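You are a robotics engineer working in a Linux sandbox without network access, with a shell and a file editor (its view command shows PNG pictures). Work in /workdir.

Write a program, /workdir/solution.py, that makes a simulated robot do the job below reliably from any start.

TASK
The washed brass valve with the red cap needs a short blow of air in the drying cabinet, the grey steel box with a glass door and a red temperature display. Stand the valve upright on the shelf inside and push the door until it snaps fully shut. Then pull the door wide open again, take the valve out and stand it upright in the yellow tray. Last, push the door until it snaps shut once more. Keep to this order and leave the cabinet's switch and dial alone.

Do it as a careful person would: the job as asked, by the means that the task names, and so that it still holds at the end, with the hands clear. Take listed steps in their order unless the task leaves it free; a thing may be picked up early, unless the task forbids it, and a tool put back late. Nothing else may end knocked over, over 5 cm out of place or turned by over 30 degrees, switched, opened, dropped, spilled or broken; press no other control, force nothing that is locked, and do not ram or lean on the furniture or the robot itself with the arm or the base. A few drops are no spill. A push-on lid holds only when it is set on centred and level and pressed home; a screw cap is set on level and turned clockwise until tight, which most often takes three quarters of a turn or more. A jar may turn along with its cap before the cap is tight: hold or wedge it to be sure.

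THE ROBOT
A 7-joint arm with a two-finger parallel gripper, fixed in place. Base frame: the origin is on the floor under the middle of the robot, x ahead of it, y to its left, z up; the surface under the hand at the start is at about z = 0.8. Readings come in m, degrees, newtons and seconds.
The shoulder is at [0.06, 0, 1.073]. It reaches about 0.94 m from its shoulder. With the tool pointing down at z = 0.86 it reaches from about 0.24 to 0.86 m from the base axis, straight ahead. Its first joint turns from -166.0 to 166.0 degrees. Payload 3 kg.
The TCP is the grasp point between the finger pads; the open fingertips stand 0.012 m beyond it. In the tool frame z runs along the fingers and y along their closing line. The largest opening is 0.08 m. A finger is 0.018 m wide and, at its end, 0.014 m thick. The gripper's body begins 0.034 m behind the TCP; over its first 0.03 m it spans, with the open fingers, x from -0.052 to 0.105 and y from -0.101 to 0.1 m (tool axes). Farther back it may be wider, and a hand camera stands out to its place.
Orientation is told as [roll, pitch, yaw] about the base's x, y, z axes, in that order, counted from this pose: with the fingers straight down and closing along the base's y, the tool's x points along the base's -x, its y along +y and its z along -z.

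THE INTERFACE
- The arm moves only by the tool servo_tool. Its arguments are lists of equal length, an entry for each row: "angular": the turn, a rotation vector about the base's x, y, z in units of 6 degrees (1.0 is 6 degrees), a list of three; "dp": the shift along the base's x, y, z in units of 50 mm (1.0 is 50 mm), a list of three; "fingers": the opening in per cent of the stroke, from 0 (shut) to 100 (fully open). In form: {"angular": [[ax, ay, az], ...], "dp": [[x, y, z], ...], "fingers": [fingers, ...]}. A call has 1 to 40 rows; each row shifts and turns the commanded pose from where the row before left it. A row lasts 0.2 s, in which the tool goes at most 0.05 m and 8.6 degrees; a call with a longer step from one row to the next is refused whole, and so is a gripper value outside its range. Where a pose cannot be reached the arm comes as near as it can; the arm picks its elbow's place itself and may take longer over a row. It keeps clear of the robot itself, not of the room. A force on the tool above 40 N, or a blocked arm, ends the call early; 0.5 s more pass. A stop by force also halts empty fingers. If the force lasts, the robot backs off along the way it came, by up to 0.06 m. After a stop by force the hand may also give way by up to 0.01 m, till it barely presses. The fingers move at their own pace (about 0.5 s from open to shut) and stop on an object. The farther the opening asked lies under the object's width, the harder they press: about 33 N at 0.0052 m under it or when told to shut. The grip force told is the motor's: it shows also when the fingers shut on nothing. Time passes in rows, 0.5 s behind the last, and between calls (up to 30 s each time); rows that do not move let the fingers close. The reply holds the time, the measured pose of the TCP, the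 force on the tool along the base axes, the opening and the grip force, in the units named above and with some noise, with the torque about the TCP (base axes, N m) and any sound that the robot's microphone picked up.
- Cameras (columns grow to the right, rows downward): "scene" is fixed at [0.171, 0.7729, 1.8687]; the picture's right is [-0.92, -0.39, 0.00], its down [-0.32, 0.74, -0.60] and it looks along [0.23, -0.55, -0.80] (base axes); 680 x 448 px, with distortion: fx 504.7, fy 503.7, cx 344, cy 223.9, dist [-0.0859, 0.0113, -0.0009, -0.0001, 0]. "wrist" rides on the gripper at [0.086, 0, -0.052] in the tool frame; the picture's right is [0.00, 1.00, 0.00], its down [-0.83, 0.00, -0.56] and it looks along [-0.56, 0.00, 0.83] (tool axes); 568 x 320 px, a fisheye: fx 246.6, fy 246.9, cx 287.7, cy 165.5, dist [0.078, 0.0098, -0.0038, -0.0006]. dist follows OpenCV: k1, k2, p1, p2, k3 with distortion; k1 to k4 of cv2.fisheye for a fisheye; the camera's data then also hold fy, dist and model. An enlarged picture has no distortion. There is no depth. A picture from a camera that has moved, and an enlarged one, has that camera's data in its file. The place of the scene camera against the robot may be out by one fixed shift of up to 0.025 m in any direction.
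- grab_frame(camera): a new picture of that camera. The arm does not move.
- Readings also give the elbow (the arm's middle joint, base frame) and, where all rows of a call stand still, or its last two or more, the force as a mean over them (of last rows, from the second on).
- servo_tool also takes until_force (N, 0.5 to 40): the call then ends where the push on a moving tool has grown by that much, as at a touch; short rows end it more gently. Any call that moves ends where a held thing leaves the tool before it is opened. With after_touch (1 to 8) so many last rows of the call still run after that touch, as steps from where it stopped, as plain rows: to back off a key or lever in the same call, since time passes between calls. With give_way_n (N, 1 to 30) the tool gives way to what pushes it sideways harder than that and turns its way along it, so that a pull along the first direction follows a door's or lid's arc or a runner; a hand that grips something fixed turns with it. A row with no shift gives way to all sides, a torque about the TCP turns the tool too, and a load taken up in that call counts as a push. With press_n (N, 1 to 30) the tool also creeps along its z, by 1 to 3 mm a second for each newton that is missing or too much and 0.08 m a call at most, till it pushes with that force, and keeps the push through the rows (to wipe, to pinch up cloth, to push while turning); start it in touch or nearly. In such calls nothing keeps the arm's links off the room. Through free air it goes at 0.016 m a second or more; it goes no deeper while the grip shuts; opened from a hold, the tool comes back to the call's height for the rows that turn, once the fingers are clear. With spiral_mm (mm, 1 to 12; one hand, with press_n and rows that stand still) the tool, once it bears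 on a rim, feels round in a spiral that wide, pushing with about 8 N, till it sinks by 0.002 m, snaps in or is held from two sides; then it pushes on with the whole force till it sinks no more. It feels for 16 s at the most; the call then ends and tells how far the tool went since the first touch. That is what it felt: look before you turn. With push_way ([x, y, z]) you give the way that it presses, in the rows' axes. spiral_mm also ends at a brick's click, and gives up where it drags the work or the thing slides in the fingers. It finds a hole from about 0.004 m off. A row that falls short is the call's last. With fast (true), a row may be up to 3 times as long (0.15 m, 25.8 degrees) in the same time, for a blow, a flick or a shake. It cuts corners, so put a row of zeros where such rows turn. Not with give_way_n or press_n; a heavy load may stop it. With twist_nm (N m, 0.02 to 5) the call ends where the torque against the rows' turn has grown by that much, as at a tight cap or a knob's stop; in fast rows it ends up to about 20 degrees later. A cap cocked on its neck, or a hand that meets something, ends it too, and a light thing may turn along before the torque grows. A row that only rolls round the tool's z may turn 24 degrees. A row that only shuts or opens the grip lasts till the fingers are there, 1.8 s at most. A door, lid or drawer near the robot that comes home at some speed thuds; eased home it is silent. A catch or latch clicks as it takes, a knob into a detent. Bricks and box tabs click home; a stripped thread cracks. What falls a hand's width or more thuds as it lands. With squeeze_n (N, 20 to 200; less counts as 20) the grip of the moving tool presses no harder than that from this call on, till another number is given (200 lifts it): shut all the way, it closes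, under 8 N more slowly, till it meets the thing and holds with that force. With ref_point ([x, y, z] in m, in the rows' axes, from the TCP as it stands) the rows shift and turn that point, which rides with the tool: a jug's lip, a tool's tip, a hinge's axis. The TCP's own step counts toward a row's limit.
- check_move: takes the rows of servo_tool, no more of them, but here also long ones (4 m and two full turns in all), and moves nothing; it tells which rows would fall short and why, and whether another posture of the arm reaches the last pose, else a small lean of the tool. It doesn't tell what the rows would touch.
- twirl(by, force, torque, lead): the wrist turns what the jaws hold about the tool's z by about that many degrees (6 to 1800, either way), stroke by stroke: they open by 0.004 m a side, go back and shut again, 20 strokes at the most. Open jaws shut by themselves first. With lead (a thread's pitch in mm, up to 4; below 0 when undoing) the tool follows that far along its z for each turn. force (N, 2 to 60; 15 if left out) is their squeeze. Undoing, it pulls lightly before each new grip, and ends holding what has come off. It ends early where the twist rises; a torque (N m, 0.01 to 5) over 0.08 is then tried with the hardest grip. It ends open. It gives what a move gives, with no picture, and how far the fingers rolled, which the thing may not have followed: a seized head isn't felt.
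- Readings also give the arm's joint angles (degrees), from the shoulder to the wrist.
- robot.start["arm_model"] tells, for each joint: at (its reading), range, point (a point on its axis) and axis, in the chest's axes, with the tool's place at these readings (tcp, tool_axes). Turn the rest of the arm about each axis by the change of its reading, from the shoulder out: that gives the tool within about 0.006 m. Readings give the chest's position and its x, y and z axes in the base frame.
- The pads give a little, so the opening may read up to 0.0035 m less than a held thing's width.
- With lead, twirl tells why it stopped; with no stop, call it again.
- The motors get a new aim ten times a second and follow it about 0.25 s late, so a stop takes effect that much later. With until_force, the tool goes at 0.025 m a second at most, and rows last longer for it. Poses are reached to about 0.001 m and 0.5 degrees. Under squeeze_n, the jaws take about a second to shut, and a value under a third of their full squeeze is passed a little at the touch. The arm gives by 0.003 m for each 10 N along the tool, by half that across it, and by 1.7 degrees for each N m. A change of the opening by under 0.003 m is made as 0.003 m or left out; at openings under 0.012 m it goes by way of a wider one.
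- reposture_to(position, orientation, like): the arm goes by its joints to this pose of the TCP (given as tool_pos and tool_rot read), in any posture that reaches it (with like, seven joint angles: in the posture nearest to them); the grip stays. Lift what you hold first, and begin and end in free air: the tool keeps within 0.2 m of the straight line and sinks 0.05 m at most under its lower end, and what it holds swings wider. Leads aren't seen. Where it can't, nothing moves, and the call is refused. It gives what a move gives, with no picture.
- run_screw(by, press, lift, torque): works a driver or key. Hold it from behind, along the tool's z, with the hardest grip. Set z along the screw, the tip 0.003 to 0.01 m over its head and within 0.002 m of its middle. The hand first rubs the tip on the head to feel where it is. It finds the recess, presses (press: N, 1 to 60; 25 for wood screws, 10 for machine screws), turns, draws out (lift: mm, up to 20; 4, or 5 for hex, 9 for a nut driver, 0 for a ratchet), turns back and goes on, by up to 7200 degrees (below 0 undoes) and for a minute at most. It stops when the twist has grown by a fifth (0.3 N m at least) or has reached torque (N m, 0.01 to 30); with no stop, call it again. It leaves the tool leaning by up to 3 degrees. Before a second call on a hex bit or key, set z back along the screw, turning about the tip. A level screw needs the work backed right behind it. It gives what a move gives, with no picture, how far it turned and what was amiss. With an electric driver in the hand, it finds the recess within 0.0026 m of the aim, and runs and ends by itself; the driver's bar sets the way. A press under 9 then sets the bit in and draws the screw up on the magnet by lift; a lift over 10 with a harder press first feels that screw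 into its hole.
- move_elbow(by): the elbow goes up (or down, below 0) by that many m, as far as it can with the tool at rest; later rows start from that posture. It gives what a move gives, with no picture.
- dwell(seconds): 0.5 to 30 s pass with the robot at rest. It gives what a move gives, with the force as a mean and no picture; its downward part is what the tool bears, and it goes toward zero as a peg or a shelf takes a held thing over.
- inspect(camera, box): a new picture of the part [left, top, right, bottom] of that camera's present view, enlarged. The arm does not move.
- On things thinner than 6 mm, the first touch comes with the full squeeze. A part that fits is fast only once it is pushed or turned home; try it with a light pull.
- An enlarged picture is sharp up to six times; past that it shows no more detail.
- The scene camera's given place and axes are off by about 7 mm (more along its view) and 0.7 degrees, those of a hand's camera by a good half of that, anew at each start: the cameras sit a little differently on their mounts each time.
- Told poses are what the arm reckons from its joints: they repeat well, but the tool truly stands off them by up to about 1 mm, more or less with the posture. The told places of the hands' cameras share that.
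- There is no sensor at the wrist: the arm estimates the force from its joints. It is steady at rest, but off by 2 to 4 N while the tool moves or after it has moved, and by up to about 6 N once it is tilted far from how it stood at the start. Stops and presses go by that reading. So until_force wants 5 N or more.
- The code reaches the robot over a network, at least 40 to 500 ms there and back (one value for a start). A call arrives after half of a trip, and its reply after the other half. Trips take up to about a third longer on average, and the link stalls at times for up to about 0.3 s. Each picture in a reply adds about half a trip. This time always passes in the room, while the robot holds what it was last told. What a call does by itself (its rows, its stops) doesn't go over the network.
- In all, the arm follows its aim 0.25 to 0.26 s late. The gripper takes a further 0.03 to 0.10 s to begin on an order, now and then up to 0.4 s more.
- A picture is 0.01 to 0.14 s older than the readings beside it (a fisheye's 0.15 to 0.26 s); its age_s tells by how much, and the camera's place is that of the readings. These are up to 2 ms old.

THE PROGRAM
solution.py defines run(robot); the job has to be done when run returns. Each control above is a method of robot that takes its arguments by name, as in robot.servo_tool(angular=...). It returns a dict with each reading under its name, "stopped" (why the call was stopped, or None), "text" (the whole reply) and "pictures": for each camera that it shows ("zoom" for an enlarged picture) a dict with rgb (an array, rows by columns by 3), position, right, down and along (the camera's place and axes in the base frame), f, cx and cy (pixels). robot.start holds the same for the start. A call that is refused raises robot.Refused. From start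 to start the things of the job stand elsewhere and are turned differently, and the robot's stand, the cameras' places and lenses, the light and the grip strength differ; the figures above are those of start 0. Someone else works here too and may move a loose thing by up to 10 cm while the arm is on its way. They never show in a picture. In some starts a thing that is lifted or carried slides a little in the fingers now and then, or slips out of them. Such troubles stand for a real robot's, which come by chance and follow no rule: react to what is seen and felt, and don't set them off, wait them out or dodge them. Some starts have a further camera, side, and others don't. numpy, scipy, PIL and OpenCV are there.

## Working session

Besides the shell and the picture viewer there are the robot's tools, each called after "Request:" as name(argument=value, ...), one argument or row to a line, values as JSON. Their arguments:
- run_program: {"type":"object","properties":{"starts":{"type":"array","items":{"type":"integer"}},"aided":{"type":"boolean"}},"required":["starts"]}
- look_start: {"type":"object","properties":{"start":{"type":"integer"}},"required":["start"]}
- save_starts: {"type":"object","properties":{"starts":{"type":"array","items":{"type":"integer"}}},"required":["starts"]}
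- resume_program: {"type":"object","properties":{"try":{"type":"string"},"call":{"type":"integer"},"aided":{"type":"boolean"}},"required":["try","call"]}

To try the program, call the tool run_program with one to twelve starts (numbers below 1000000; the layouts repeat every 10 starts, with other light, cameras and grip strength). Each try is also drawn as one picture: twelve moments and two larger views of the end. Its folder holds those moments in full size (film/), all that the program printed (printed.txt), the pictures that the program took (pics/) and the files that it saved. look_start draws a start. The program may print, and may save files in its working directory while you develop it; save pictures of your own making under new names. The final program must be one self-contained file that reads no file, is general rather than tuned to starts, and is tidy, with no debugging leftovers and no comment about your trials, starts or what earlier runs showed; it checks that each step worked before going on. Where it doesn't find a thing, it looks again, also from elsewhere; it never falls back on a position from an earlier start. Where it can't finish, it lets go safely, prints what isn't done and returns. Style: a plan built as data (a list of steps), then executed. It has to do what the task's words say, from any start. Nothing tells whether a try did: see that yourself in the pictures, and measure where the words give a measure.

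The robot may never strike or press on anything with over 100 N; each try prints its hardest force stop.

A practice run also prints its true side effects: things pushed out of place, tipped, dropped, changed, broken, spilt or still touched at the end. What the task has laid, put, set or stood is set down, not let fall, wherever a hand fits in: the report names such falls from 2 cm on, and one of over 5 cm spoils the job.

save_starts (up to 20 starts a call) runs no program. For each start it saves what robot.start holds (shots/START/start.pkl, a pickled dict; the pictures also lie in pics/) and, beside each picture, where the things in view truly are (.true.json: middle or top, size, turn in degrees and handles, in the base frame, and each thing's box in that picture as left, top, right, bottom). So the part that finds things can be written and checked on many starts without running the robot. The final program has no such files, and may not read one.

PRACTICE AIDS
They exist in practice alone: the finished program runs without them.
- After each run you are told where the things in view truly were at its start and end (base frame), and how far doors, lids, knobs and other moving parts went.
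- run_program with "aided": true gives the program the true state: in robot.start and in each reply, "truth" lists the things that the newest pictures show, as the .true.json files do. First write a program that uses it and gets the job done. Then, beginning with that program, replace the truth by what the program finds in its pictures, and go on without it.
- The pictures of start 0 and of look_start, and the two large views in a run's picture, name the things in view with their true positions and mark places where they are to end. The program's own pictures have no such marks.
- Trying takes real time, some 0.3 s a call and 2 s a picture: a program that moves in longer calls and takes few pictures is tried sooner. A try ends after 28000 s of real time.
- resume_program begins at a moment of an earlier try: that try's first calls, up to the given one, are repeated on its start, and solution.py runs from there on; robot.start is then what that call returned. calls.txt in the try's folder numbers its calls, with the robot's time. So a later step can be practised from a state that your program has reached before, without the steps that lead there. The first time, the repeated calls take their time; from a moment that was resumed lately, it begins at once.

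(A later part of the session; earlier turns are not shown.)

```bash
cd /workdir && ls -la . src tmp runs | head -120 && wc -l src/*.py && cat tmp/build.sh
```

```text
.:
total 120
drwxr-xr-x  8 agent agent  4096 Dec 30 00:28 .
drwxr-xr-x 22 root  root   4096 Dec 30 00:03 ..
drwxr-xr-x  2 agent agent  4096 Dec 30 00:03 pics
drwxr-xr-x 22 agent agent  4096 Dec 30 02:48 runs
drwxr-xr-x 22 agent agent  4096 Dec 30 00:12 shots
-rw-r--r--  1 agent agent 87234 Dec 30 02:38 solution.py
drwxr-xr-x  2 agent agent  4096 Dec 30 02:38 src
drwxr-xr-x  3 agent agent  4096 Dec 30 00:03 start0
drwxr-xr-x  2 agent agent  4096 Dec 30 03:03 tmp

runs:
total 88
drwxr-xr-x 22 agent agent 4096 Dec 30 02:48 .
drwxr-xr-x  8 agent agent 4096 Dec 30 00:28 ..
drwxr-xr-x  4 agent agent 4096 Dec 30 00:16 002_start3
drwxr-xr-x  4 agent agent 4096 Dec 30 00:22 003_start5
drwxr-xr-x  4 agent agent 4096 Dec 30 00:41 004_start3
drwxr-xr-x  4 agent agent 4096 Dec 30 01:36 006_start100
drwxr-xr-x  4 agent agent 4096 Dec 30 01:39 007_start101
drwxr-xr-x  4 agent agent 4096 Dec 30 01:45 007_start102
drwxr-xr-x  4 agent agent 4096 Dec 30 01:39 007_start103
drwxr-xr-x  4 agent agent 4096 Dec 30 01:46 007_start104
drwxr-xr-x  4 agent agent 4096 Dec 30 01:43 007_start105
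drwxr-xr-x  4 agent agent 4096 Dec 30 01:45 007_start106
drwxr-xr-x  4 agent agent 4096 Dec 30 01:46 007_start107
drwxr-xr-x  4 agent agent 4096 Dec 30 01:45 007_start108
drwxr-xr-x  4 agent agent 4096 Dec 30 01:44 007_start109
drwxr-xr-x  4 agent agent 4096 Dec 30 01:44 007_start110
drwxr-xr-x  4 agent agent 4096 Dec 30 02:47 008_start104
drwxr-xr-x  4 agent agent 4096 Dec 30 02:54 009_start101
drwxr-xr-x  4 agent agent 4096 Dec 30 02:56 009_start103
drwxr-xr-x  4 agent agent 4096 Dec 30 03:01 009_start105
drwxr-xr-x  4 agent agent 4096 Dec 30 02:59 009_start109
drwxr-xr-x  4 agent agent 4096 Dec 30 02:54 009_start110

src:
total 104
drwxr-xr-x 2 agent agent  4096 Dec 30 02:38 .
drwxr-xr-x 8 agent agent  4096 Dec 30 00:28 ..
-rw-r--r-- 1 agent agent  5402 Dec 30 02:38 a_head.py
-rw-r--r-- 1 agent agent 18583 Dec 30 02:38 b_plan.py
-rw-r--r-- 1 agent agent 12113 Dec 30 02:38 c_routes.py
-rw-r--r-- 1 agent agent  5255 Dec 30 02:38 d_hand.py
-rw-r--r-- 1 agent agent 12047 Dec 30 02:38 e_see.py
-rw-r--r-- 1 agent agent  8744 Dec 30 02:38 f_valve.py
-rw-r--r-- 1 agent agent  3978 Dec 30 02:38 g_tray.py
-rw-r--r-- 1 agent agent 17256 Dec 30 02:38 h_job.py

tmp:
total 19508
drwxr-xr-x 2 agent agent     4096 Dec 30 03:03 .
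drwxr-xr-x 8 agent agent     4096 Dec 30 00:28 ..
-rw-r--r-- 1 agent agent  2670208 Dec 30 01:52 a.png
-rw-r--r-- 1 agent agent     3584 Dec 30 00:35 aided1.py
-rw-r--r-- 1 agent agent     6341 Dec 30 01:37 aided2.py
-rw-r--r-- 1 agent agent  2406239 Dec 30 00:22 b.png
-rw-r--r-- 1 agent agent     3354 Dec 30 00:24 ba.py
-rw-r--r-- 1 agent agent      380 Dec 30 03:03 brief.sh
-rw-r--r-- 1 agent agent      271 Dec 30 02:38 build.sh
-rw-r--r-- 1 agent agent  2433317 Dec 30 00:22 c.png
-rw-r--r-- 1 agent agent      633 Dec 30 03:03 caberr.py
-rw-r--r-- 1 agent agent     1915 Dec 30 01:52 col.py
-rw-r--r-- 1 agent agent      772 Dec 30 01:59 crop.py
-rw-r--r-- 1 agent agent      933 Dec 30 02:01 crop2.py
-rw-r--r-- 1 agent agent     1097 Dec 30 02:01 crop3.py
-rw-r--r-- 1 agent agent      382 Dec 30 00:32 d2.py
-rw-r--r-- 1 agent agent      363 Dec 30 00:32 d3.py
-rw-r--r-- 1 agent agent      896 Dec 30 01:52 data.py
-rw-r--r-- 1 agent agent     3856 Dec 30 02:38 dev.py
-rw-r--r-- 1 agent agent     1306 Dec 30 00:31 diag.py
-rw-r--r-- 1 agent agent     2406 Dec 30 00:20 explib.py
-rw-r--r-- 1 agent agent     1821 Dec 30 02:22 fall.py
-rw-r--r-- 1 agent agent     2062 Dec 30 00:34 feas.py
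-rw-r--r-- 1 agent agent     1031 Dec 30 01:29 feas2.py
-rw-r--r-- 1 agent agent      320 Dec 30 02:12 feas3.py
-rw-r--r-- 1 agent agent     2036 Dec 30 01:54 fits.pkl
-rw-r--r-- 1 agent agent      606 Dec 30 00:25 k2.py
-rw-r--r-- 1 agent agent     1587 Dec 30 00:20 kin.py
-rw-r--r-- 1 agent agent  1731335 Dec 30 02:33 m.png
-rw-r--r-- 1 agent agent     1329 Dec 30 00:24 m2.py
-rw-r--r-- 1 agent agent     1123 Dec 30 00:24 m3.py
-rw-r--r-- 1 agent agent      680 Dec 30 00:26 m4.py
-rw-r--r-- 1 agent agent      698 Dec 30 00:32 m5.py
-rw-r--r-- 1 agent agent      678 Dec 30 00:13 mont.py
-rw-r--r-- 1 agent agent     7942 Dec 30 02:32 r0.txt
-rw-r--r-- 1 agent agent     7856 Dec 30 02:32 r1.txt
-rw-r--r-- 1 agent agent      698 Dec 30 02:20 rec0.py
-rw-r--r-- 1 agent agent      617 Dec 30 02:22 rec1.py
-rw-r--r-- 1 agent agent     2351 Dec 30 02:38 scene.py
-rw-r--r-- 1 agent agent 10536277 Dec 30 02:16 scenes.pkl
-rw-r--r-- 1 agent agent      397 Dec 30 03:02 show.sh
-rw-r--r-- 1 agent agent      635 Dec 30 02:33 t.py
-rw-r--r-- 1 agent agent     1345 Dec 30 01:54 v1.py
-rw-r--r-- 1 agent agent     1361 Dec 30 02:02 v2.py
-rw-r--r-- 1 agent agent     1591 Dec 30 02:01 v3.py
-rw-r--r-- 1 agent agent     1965 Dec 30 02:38 v4.py
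-rw-r--r-- 1 agent agent     1226 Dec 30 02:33 v5.py
-rw-r--r-- 1 agent agent      176 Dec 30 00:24 x5.npy
  155 src/a_head.py
  374 src/b_plan.py
  238 src/c_routes.py
  120 src/d_hand.py
  242 src/e_see.py
  180 src/f_valve.py
   80 src/g_tray.py
  377 src/h_job.py
 1766 total
cd /workdir
if [ "$1" = final ]; then cat src/[a-h]_*.py | grep -v '# DEV$' > solution.py; else cat src/[a-h]_*.py tmp/dev.py $1 > solution.py; fi
python -m pyflakes solution.py 2>/dev/null; python -c "import ast;ast.parse(open('solution.py').read())"; wc -l solution.py
```

```bash
cd /workdir && cat src/a_head.py src/b_plan.py
```

```text
"""Dry the brass valve in the drying cabinet and stand it in the yellow tray.

The wrist camera finds the cabinet, its door, the valve and the tray. For each step a
family of routes is played through on a model of the arm and the room, and the one with
the most room to spare is driven. The job itself is the list PLAN at the end of the file.

Lengths are in metres and angles in degrees. The cabinet frame has its origin on the bench
under the door's hinge, x into the cabinet, y to the left of it and z up.
"""
from dataclasses import dataclass, field
from itertools import chain, combinations, product

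import cv2
import numpy as np
from scipy.ndimage import (binary_opening, distance_transform_edt, gaussian_filter1d, label,
                           map_coordinates)
from scipy.optimize import least_squares
from scipy.sparse.csgraph import dijkstra
from scipy.spatial.transform import Rotation

UP = np.array([0.0, 0.0, 1.0])
BENCH_Z = 0.8                # rough height of the bench, refined from the pictures
TRAVEL_Z = 1.33              # the hand changes posture at this height, over everything

# The cabinet, in its own frame; boxes are (x0, x1, y0, y1, z0, z1).
FRONT_X = 0.017
SHELF_Z = 0.086
SHELF_MIDDLE_Y = -0.18
BENCH_EDGE_X = -0.263
CABINET_BOXES = np.array([
    (FRONT_X, 0.32, -0.025, 0.0, 0.0, 0.36),        # left wall
    (0.015, 0.32, -0.49, -0.335, 0.0, 0.36),        # right wall and control panel
    (FRONT_X, 0.32, -0.36, 0.0, 0.335, 0.36),       # roof
    (0.28, 0.32, -0.36, 0.0, 0.0, 0.36),            # back wall
    (-0.022, FRONT_X, -0.455, -0.397, 0.07, 0.24),  # switch and dial, with a margin
])
FLOOR_BOXES = np.array([
    (BENCH_EDGE_X, 0.6, -2.0, 2.0, -0.15, 0.0),     # bench
    (FRONT_X, 0.32, -0.36, 0.0, 0.0, 0.026),        # sill
    (0.037, 0.32, -0.36, 0.0, 0.0, SHELF_Z),        # shelf
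])
NEIGHBOUR_BOXES = np.array([
    (0.0, 0.6, 0.08, 1.0, 0.0, 0.3),                # the back of the bench holds other gear
    (0.14, 0.6, -1.05, -0.49, 0.0, 0.12),
    (0.0, 0.6, -2.0, -1.05, 0.0, 0.3),
])

# The door, in a frame that turns with it: along from the hinge, outward, up.
DOOR_INSIDE, DOOR_TOP = -0.016, 0.355
HANDLE_ALONG, HANDLE_OUT = 0.338, 0.039
DOOR_BOXES = np.array([
    (0.0, 0.36, DOOR_INSIDE, 0.0, 0.007, DOOR_TOP),
    (0.332, 0.344, 0.0, 0.044, 0.12, 0.24),         # handle
])

# The valve, measured from its foot.
VALVE_HEIGHT = 0.116
CAP_HEIGHT, CAP_RADIUS = 0.1, 0.017
BARREL_WIDTH = 0.03
GRIP_HEIGHT = 0.071

# The tray, and the corners of the grid that holds what lies in it.
TRAY_HALF = np.array([0.23, 0.11])
TRAY_FLOOR_Z, TRAY_RIM_Z, TRAY_PARTS_Z = 0.004, 0.025, 0.07
TRAY_GRID, CELL = np.array([(-0.26, -0.14, 0.005), (0.26, 0.14, 0.11)]), 0.005

OPEN, SHUT = 0.08, 0.0
# The hand's camera in the tool frame: its place, and its right, down and along as columns.
CAMERA_PLACE = np.array([0.086, 0.0, -0.052])
CAMERA_AXES = np.array([[0.0, -0.826, -0.563], [1.0, 0.0, 0.0], [0.0, -0.563, 0.826]])


class Trouble(Exception):
    """A step did not work out."""


def about_z(angle):
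    c, s = np.cos(np.radians(angle)), np.sin(np.radians(angle))
    return np.array([[c, -s, 0.0], [s, c, 0.0], [0.0, 0.0, 1.0]])


def level(heading):
    """The level unit vector with this heading."""
    return about_z(heading)[:, 0]


def unit(vectors):
    return vectors / (np.linalg.norm(vectors, axis=-1, keepdims=True) + 1e-12)


def heading_of(vector):
    return np.degrees(np.arctan2(vector[1], vector[0]))


def wrap(angle):
    return (angle + 180.0) % 360.0 - 180.0


def frame_along(z, across):
    """Axes, as columns, with this z and with x as near as can be to the other vector."""
    y = unit(np.cross(z, across))
    return np.array([np.cross(y, z), y, z]).T


@dataclass
class Valve:
    """Where the valve is: the middle of its foot and the way from there to its cap."""
    foot: np.ndarray
    axis: np.ndarray = field(default_factory=UP.copy)

    def at(self, height):
        return self.foot + height * self.axis

    @property
    def lean(self):
        return np.degrees(np.arccos(min(self.axis[2], 1.0)))


@dataclass
class Placed:
    """A level frame on the bench."""
    origin: np.ndarray
    yaw: float

    def to_base(self, points):
        return np.asarray(points, float) @ about_z(self.yaw).T + self.origin

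    def from_base(self, points):
        return (np.asarray(points, float) - self.origin) @ about_z(self.yaw)


@dataclass
class Tray(Placed):
    """The tray, with the distance from each cell in and around it to its rim and its parts."""
    distances: np.ndarray = None

    def gaps(self, points):
        cells = (self.from_base(points) - TRAY_GRID[0]) / CELL
        nearest = np.clip(np.rint(cells), 0, np.array(self.distances.shape) - 1)
        beyond = CELL * np.linalg.norm(cells - nearest, axis=-1)
        return np.hypot(self.distances[tuple(np.moveaxis(nearest.astype(int), -1, 0))], beyond) - CELL / 2


@dataclass
class Cabinet(Placed):
    """Where the cabinet stands in the base frame, and how far its door is open."""
    door: float = 0.0

    def on_door(self, points, door):
        """Base-frame places of (along, outward, up) points with the door at this angle."""
        c, s = np.cos(np.radians(door)), np.sin(np.radians(door))
        axes = np.array([[-s, -c, 0.0], [-c, s, 0.0], [0.0, 0.0, 1.0]])
        return self.to_base(np.asarray(points, float) @ axes)


# ---------------------------------------------------------------- the arm and its routes

# A waypoint is a row of numbers. Heading and pitch give the way the fingers point (pitch 90
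# is straight down); with roll 180 the camera rides on top of the hand, with roll 0 under it.
# A valve in the hand is held at the height HELD, and is upright when the pitch equals SLANT.
HEADING, PITCH, ROLL, OPENING, DOOR, CONTACT, SLANT, HELD = range(3, 11)
FREE, AT_DOOR, AT_VALVE, CARRYING = range(4)


def waypoint(position, heading, pitch, roll, opening, door, contact=FREE):
    return np.array([*position, heading, pitch, roll, opening, door, contact, 0.0, 0.0], float)


def changed(point, shift=0.0, **columns):
    """A copy of a waypoint, shifted and with some of its columns replaced."""
    names = {"z": 2, "heading": HEADING, "pitch": PITCH, "opening": OPENING, "contact": CONTACT,
             "slant": SLANT, "held": HELD}
    point = point.copy()
    point[:3] += shift
    for name, value in columns.items():
        point[names[name]] = value
    return point


def held_axis(points):
    """The way from the held valve's foot to its cap, for one waypoint or an array of them."""
    heading, lean = np.radians(points[..., HEADING]), np.radians(points[..., PITCH] - points[..., SLANT])
    return np.stack([np.cos(heading) * np.sin(lean), np.sin(heading) * np.sin(lean), np.cos(lean)], -1)


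def tool_axes(points):
    """The tool's x, y and z as matrix columns, for one waypoint or an array of them."""
    heading, pitch, roll = (np.radians(points[..., k]) for k in (HEADING, PITCH, ROLL))
    z = np.stack([np.cos(heading) * np.cos(pitch), np.sin(heading) * np.cos(pitch),
                  -np.sin(pitch)], -1)
    left = np.stack([-np.sin(heading), np.cos(heading), np.zeros_like(heading)], -1)
    y = np.cos(roll)[..., None] * left - np.sin(roll)[..., None] * np.cross(left, z)
    return np.stack([np.cross(y, z), y, z], -1)


def backed(point, distance, **columns):
    """A waypoint drawn back along the fingers."""
    return changed(point, -distance * tool_axes(point)[:, 2], **columns)


def steps_between(a, b, length, angle):
    change = b - a
    turn = np.linalg.norm(change[..., HEADING:OPENING], axis=-1)
    shift = np.linalg.norm(change[..., :3], axis=-1)
    return max(1, int(np.ceil(np.max(np.maximum(shift / length, turn / angle)) - 1e-6)))


def rotation_vectors(matrices):
    return Rotation.from_matrix(matrices).as_rotvec()


# Spheres (x, y, z, radius) that cover the arm when all joints read zero, from the shoulder,
# each with the number of joints that move it.
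ARM_SPHERES = np.array([
    (1, 0, -0.07, 0, 0.06), (2, 0, 0.07, 0, 0.06),
    (2, 0, 0, 0.12, 0.06), (2, 0, 0, 0.18, 0.06), (3, 0, 0, 0.25, 0.06),
    (3, 0.082, 0.06, 0.316, 0.056), (4, 0.082, -0.06, 0.316, 0.056), (4, 0, 0, 0.4, 0.06),
    (5, 0, 0, 0.47, 0.06), (5, 0, 0.05, 0.52, 0.045), (5, 0, 0.08, 0.57, 0.036),
    (5, 0, 0.09, 0.62, 0.036), (5, 0, 0.08, 0.7, 0.055), (5, 0, 0.02, 0.7, 0.055),
    (6, -0.088, 0, 0.655, 0.05), (6, -0.088, 0, 0.7, 0.05), (6, -0.088, 0, 0.74, 0.047),
    (7, -0.088, 0, 0.775, 0.047),
])
WRIST_SPHERES = 6            # the last ones of ARM_SPHERES, which can reach the robot's stand
# Spheres in the tool frame: the gripper's body, the boxes on it and the camera.
BODY_SPHERES = np.array(
    [(x, y, -0.045, 0.012) for x in (-0.01, 0.01) for y in np.linspace(-0.092, 0.092, 9)]
    + [(0, y, -0.078, 0.03) for y in np.linspace(-0.076, 0.076, 5)]
    + [(0, y, -0.12, 0.025) for y in (-0.085, -0.05, 0.05, 0.085)]
    + [(-0.042, y, z, 0.013) for y in (-0.007, 0.007) for z in (-0.048, -0.067)]
    + [(0.091, 0, -0.059, 0.019), (0.06, 0, -0.07, 0.012)])
# Spheres on the fingers: side, distance from the pad's face, z and radius.
FINGER_SPHERES = np.array([(side, *sphere) for side in (-1, 1)
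                           for sphere in ((0.006, 0.003, 0.011), (0.018, -0.022, 0.012))])
# The robot's own stand as boxes in the base frame: plate, column, mast and the mast's head.
STAND_BOXES = np.array([
    (-0.19, 0.19, -0.14, 0.22, 0.6, 0.745), (-0.01, 0.13, -0.07, 0.07, 0.7, 1.13),
    (-0.18, -0.12, 0.135, 0.195, 0.7, 1.5), (-0.21, -0.08, 0.06, 0.26, 1.46, 1.64),
])


def box_distance(points, boxes):
    """Distance of each point to the nearest of some boxes; below zero inside one."""
    nearest = np.full(points.shape[:-1], np.inf, np.float32)
    x, y, z = (np.ascontiguousarray(points[..., k], np.float32) for k in range(3))
    for x0, x1, y0, y1, z0, z1 in boxes.astype(np.float32):
        a, b, c = np.maximum(x0 - x, x - x1), np.maximum(y0 - y, y - y1), np.maximum(z0 - z, z - z1)
        outside = np.sqrt(np.maximum(a, 0) ** 2 + np.maximum(b, 0) ** 2 + np.maximum(c, 0) ** 2)
        nearest = np.minimum(nearest, outside + np.minimum(np.maximum(np.maximum(a, b), c), 0))
    return nearest


class Arm:
    """Kinematics of the arm, for many postures at once. Joint angles are in radians here."""

    def __init__(self, start):
        model = start["arm_model"]
        chest = np.array(start["chest position"])
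        self.limits = np.radians(model["range"])
        self.points = np.array(model["point"]) + chest
        self.axes = np.array(model["axis"])
        self.axes /= np.linalg.norm(self.axes, axis=1, keepdims=True)
        self.tcp, self.tool = np.array(model["tcp"]) + chest, np.array(model["tool_axes"]).T
        self.shoulder = self.points[0].copy()
        turns, shifts = self.links(-np.radians([model["at"]]))
        self.tcp, self.tool = turns[0, 7] @ self.tcp + shifts[0, 7], turns[0, 7] @ self.tool
        self.points = np.einsum("jab,jb->ja", turns[0, :7], self.points) + shifts[0, :7]
        self.axes = np.einsum("jab,jb->ja", turns[0, :7], self.axes)

    def links(self, q):
        """The turn and shift of each link against the posture that the model holds."""
        turns, shifts = np.empty((len(q), 8, 3, 3)), np.zeros((len(q), 8, 3))
        turns[:, 0] = np.eye(3)
        for j, (point, axis) in enumerate(zip(self.points, self.axes)):
            cross = np.cross(np.eye(3), axis)
            angle = q[:, j, None, None]
            turn = np.eye(3) + np.sin(angle) * cross + (1 - np.cos(angle)) * (cross @ cross)
            turns[:, j + 1] = turns[:, j] @ turn
            shifts[:, j + 1] = shifts[:, j] + (turns[:, j] - turns[:, j + 1]) @ point
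        return turns, shifts

    def pose(self, q):
        turns, shifts = self.links(q)
        return turns[:, 7] @ self.tcp + shifts[:, 7], turns[:, 7] @ self.tool

    def follow(self, q, position, axes, rounds=3):
        """Go to the poses with the least joint motion, as the servo does; also tell the miss."""
        for done in range(rounds + 1):
            turns, shifts = self.links(q)
            tcp = turns[:, 7] @ self.tcp + shifts[:, 7]
            now = turns[:, 7] @ self.tool
            error = np.c_[position - tcp, np.cross(now, axes, axis=1).sum(2) / 2]
            if done == rounds:
                return q, np.linalg.norm(error * [1, 1, 1, 0.2, 0.2, 0.2], axis=1)
            points = np.einsum("njab,jb->nja", turns[:, :7], self.points) + shifts[:, :7]
            spins = np.einsum("njab,jb->nja", turns[:, :7], self.axes)
            jacobian = np.concatenate([np.cross(spins, tcp[:, None] - points), spins], 2)
            normal = jacobian.transpose(0, 2, 1) @ jacobian + 1e-4 * np.eye(6)
            step = (jacobian @ np.linalg.solve(normal, error[..., None]))[..., 0]
            q = q + np.clip(step, -0.3, 0.3)

    def postures(self, points, rng):
        """A posture for each waypoint, found from a random guess with the elbow up."""
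        position, axes = points[:, :3], tool_axes(points)
        bearing = np.arctan2(*(position - 0.2 * axes[:, :, 2] - self.shoulder).T[1::-1])
        swing = np.radians(rng.uniform(-85, 85, len(points)))
        q = np.radians(rng.uniform([0, -50, 0, 90, -140, 20, 0], [0, 20, 0, 140, 140, 110, 0],
                                   (len(points), 7)))
        q[:, 0], q[:, 2] = bearing + swing, -swing
        middle = self.limits.mean(1)
        for _ in range(4):
            twist = self.pose(q)[1].transpose(0, 2, 1) @ axes
            q[:, 6] += np.arctan2(twist[:, 1, 0] - twist[:, 0, 1], twist[:, 0, 0] + twist[:, 1, 1])
            q, miss = self.follow(q, position, axes, 4)
            q = (q - middle + np.pi) % (2 * np.pi) + middle - np.pi
        return q, miss

    def joint_room(self, q):
        """Degrees left to the nearest joint limit, or to a stretched elbow."""
        room = np.minimum(q - self.limits[:, 0], self.limits[:, 1] - q).min(1)
        return np.minimum(np.degrees(room), np.degrees(q[:, 3]) - 30)

    def spheres(self, q):
        turns, shifts = self.links(q)
        link = ARM_SPHERES[:, 0].astype(int)
        centres = ARM_SPHERES[:, 1:4] + self.shoulder
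        return np.einsum("nsab,sb->nsa", turns[:, link], centres) + shifts[:, link]


@dataclass
class Room:
    """What the arm has to keep clear of. Till the cabinet is found, that is all but high air."""
    cabinet: Cabinet = None
    tray: Tray = None
    valve: Valve = None

    def gaps(self, points, door, leaf=True):
        """Distance of points [route, sphere] to the things that stand on the bench."""
        if self.cabinet is None:
            aside = np.hypot(points[..., 0] - 0.06, points[..., 1])
            return np.maximum(points[..., 2] - (BENCH_Z + 0.38), 0.3 - aside)
        local = self.cabinet.from_base(points)
        c, s = np.cos(np.radians(door))[:, None], np.sin(np.radians(door))[:, None]
        x, y, z = local[..., 0], local[..., 1], local[..., 2]
        on_door = np.stack([-s * x - c * y, s * y - c * x, z], -1)
        to_door = np.where(np.reshape(leaf, (-1, 1)), box_distance(on_door, DOOR_BOXES), np.inf)
        gap = np.minimum(box_distance(local, np.r_[CABINET_BOXES, NEIGHBOUR_BOXES]), to_door)
        return gap if self.tray is None else np.minimum(gap, self.tray.gaps(points))

    def floor_gaps(self, points):
        if self.cabinet is None:
            return np.full(points.shape[:-1], np.inf)
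        return box_distance(self.cabinet.from_base(points), FLOOR_BOXES)

    def valve_gaps(self, points, contact):
        """Distance of points [route, sphere] to the valve, as long as it is not in the hand."""
        if self.valve is None:
            return np.full(points.shape[:-1], np.inf)
        heights = np.clip((points - self.valve.foot) @ self.valve.axis, 0.012, 0.104)
        gap = np.linalg.norm(points - self.valve.at(heights[..., None]), axis=-1) - 0.018
        return np.where(contact[:, None] < AT_VALVE, gap, np.inf)

    def hand_clearance(self, points, axes):
        """The least gap between the things and the hand, with what it carries.

        Gaps that are known closely, such as that from the fingers to the bench, count for more.
        """
        door, contact = points[:, DOOR], points[:, CONTACT]
        body = points[:, None, :3] + BODY_SPHERES[:, :3] @ axes.transpose(0, 2, 1)
        spread = (FINGER_SPHERES[:, 1] + points[:, OPENING, None] / 2) * FINGER_SPHERES[:, 0]
        fingers = (points[:, None, :3] + spread[..., None] * axes[:, None, :, 1]
                   + FINGER_SPHERES[:, 2, None] * axes[:, None, :, 2])
        body_size, finger_size = BODY_SPHERES[:, 3], FINGER_SPHERES[:, 3]
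        at_door = contact == AT_DOOR
        gaps = [np.minimum(self.gaps(body, door), self.floor_gaps(body)) - body_size,
                box_distance(body, STAND_BOXES) - body_size - 0.02,
                2.5 * (self.valve_gaps(body, contact) - body_size),
                self.gaps(fingers, door, ~at_door) - finger_size + 0.015 * at_door[:, None],
                4 * (self.floor_gaps(fingers) - finger_size),
                2.5 * (self.valve_gaps(fingers, contact) - finger_size)]
        if (contact == CARRYING).any():
            along = np.array([0.02, 0.058, 0.096]) - points[:, HELD, None]
            load = points[:, None, :3] + along[..., None] * held_axis(points)[:, None]
            gap = np.minimum(self.gaps(load, door), self.floor_gaps(load)) - 0.021
            gaps.append(np.where(contact[:, None] == CARRYING, 1.5 * gap, np.inf))
        return np.concatenate(gaps, 1).min(1)

    def arm_clearance(self, spheres, points):
        """The least gap between the arm's links and the things or the robot's stand."""
        links, wrist = spheres[:, 2:], spheres[:, -WRIST_SPHERES:]
        gap = np.minimum(self.gaps(links, points[:, DOOR]), self.floor_gaps(links))
        gap = np.minimum(gap, self.valve_gaps(links, points[:, CONTACT]))
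        gap = np.minimum(gap, box_distance(links, STAND_BOXES[2:]) - 0.015) - ARM_SPHERES[2:, 4]
        stand = box_distance(wrist, STAND_BOXES) - ARM_SPHERES[-WRIST_SPHERES:, 4] - 0.015
        return np.minimum(gap.min(1), stand.min(1))


@dataclass
class Route:
    """Named legs, each a list of waypoints, and the posture to begin them in, if one is set."""
    legs: dict
    cost: float = 0.0
    posture: np.ndarray = None
    score: float = 0.0

    def __getitem__(self, name):
        return self.legs[name]

    def points(self):
        return np.array([point for leg in self.legs.values() for point in leg])


LEAST_GAP, LEAST_JOINT_ROOM = 0.004, 4.0


def crowding(gap):
    return np.exp(-np.minimum(gap, 0.2) / 0.012)


def rank_routes(arm, room, routes, step=0.03, most=250, tries=4000):
    """Those of the routes that can be driven, best first. All must have as many waypoints.

    A route without a posture to begin in is tried in several, and may come back more than once.
    """
    if not routes:
        return []
    corners = np.array([route.points() for route in routes]).transpose(1, 0, 2)
    path = [corners[0]]
    for a, b in zip(corners, corners[1:]):
        count = steps_between(a, b, step, 330 * step)
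        for share in np.arange(1, count + 1) / count:
            path.append(a + share * (b - a))
            path[-1][:, CONTACT] = b[:, CONTACT]

    rng = np.random.default_rng(0)
    alive = np.arange(len(routes))
    hand_gaps = np.zeros((len(routes), len(path)))
    for k in rng.permutation(len(path)):
        points = path[k][alive]
        axes = tool_axes(points)
        hand_gaps[alive, k] = room.hand_clearance(points, axes)
        reach = np.linalg.norm(points[:, :3] - 0.207 * axes[:, :, 2] - arm.shoulder, axis=1)
        alive = alive[(hand_gaps[alive, k] > LEAST_GAP) & (reach > 0.17) & (reach < 0.805)]
        if not len(alive):
            return []
    own = np.array([route.cost for route in routes])

    if routes[0].posture is None:
        promise = own[alive] + crowding(hand_gaps[alive]).max(1)
        alive = alive[np.argsort(promise + rng.random(len(alive)))[:most]]
        alive = np.repeat(alive, tries // len(alive))
        q, _ = arm.postures(path[0][alive], rng)
    else:
        q = np.radians([routes[k].posture for k in alive])
    first, _ = arm.follow(q, path[0][alive, :3], tool_axes(path[0][alive]))
    q = first
    tally = np.tile([np.inf, np.inf, 0.0, 0.0], (len(alive), 1))   # gap, joint room, strain, jump
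    for k, points in enumerate(path):
        points = points[alive]
        before = q
        q, miss = arm.follow(q, points[:, :3], tool_axes(points), 2)
        gap = np.minimum(room.arm_clearance(arm.spheres(q), points), hand_gaps[alive, k])
        joint_room = arm.joint_room(q)
        tally[:, :2] = np.minimum(tally[:, :2], np.c_[gap, joint_room])
        tally[:, 2] += crowding(gap) + np.exp(-np.maximum(joint_room, 0) / 12)
        tally[:, 3] = np.maximum(tally[:, 3], np.abs(q - before).max(1))
        good = (miss < 0.002) & (gap > LEAST_GAP) & (joint_room > LEAST_JOINT_ROOM)
        alive, q, first, tally = alive[good], q[good], first[good], tally[good]
        if not len(alive):
            return []
    gap, joint_room, strain, jump = tally.T
    scores = (own[alive] + 1.5 * crowding(gap) + np.exp(-joint_room / 12) + 2 * strain / len(path)
              + np.maximum(jump - 0.25, 0))
    out = [Route(routes[alive[k]].legs, own[alive[k]], np.degrees(first[k]), scores[k])
            for k in np.argsort(scores)]
    for r, k in zip(out, np.argsort(scores)): r.gap, r.joint_room = gap[k], joint_room[k]  # DEV
    return out


def joint_path(arm, room, first, last, opening):
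    """Postures that lead from one to the other well clear of everything, or None."""
    ends = np.radians([first, last])
    door = room.cabinet.door if room.cabinet else 0.0

    def clearance(q):
        position, axes = arm.pose(q)
        points = np.tile(waypoint(UP, 0, 0, 0, opening, door), (len(q), 1))
        points[:, :3] = position
        spheres = arm.spheres(q)
        hand = position[:, None] + BODY_SPHERES[:, :3] @ axes.transpose(0, 2, 1)
        hand = np.concatenate([hand, position[:, None]], 1)
        own = np.linalg.norm(hand[:, :, None] - spheres[:, None, :-WRIST_SPHERES], axis=-1)
        return np.array([room.hand_clearance(points, axes),
                         room.arm_clearance(spheres, points), own.min((1, 2)) - 0.06,
                         hand[..., 2].min(1) - BENCH_Z - 0.15, position[:, 0] + 0.1])

    at_ends = clearance(ends)[:, None] - 0.004

    def free(q):
        apart = np.abs(q[:, None] - ends).max(2)
        return (clearance(q) > np.minimum((at_ends + 0.06 * apart).min(2), 0.04)).all(0)

    rng = np.random.default_rng(1)
    for spread in (0.5, 0.8, 1.1):
        nodes = ends[0] + rng.uniform(-0.2, 1.2, (600, 1)).clip(0, 1) * (ends[1] - ends[0])
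        nodes += rng.normal(0, spread, nodes.shape) * rng.uniform(0.3, 1, (600, 1))
        nodes = nodes[arm.joint_room(nodes) > 8]
        nodes = np.r_[ends, nodes[free(nodes)][:200]]
        weights = [1.5, 2, 1.2, 1.2, 0.7, 0.7, 0.4]
        lengths = np.linalg.norm((nodes[:, None] - nodes) * weights, axis=2) + 0.1
        checked = set()
        for _ in range(500):
            before = dijkstra(lengths, indices=1, return_predecessors=True)[1]
            if before[0] < 0:
                break
            stops = [0]
            while stops[-1] != 1:
                stops.append(before[stops[-1]])
            for a, b in zip(stops, stops[1:]):
                if (a, b) not in checked:
                    count = int(np.abs(nodes[a] - nodes[b]).max() / 0.04) + 2
                    if not free(np.linspace(nodes[a], nodes[b], count)).all():
                        lengths[a, b] = lengths[b, a] = 0
                        break
                    checked.add((a, b))
            else:
                return np.degrees(nodes[stops])
    return None
```

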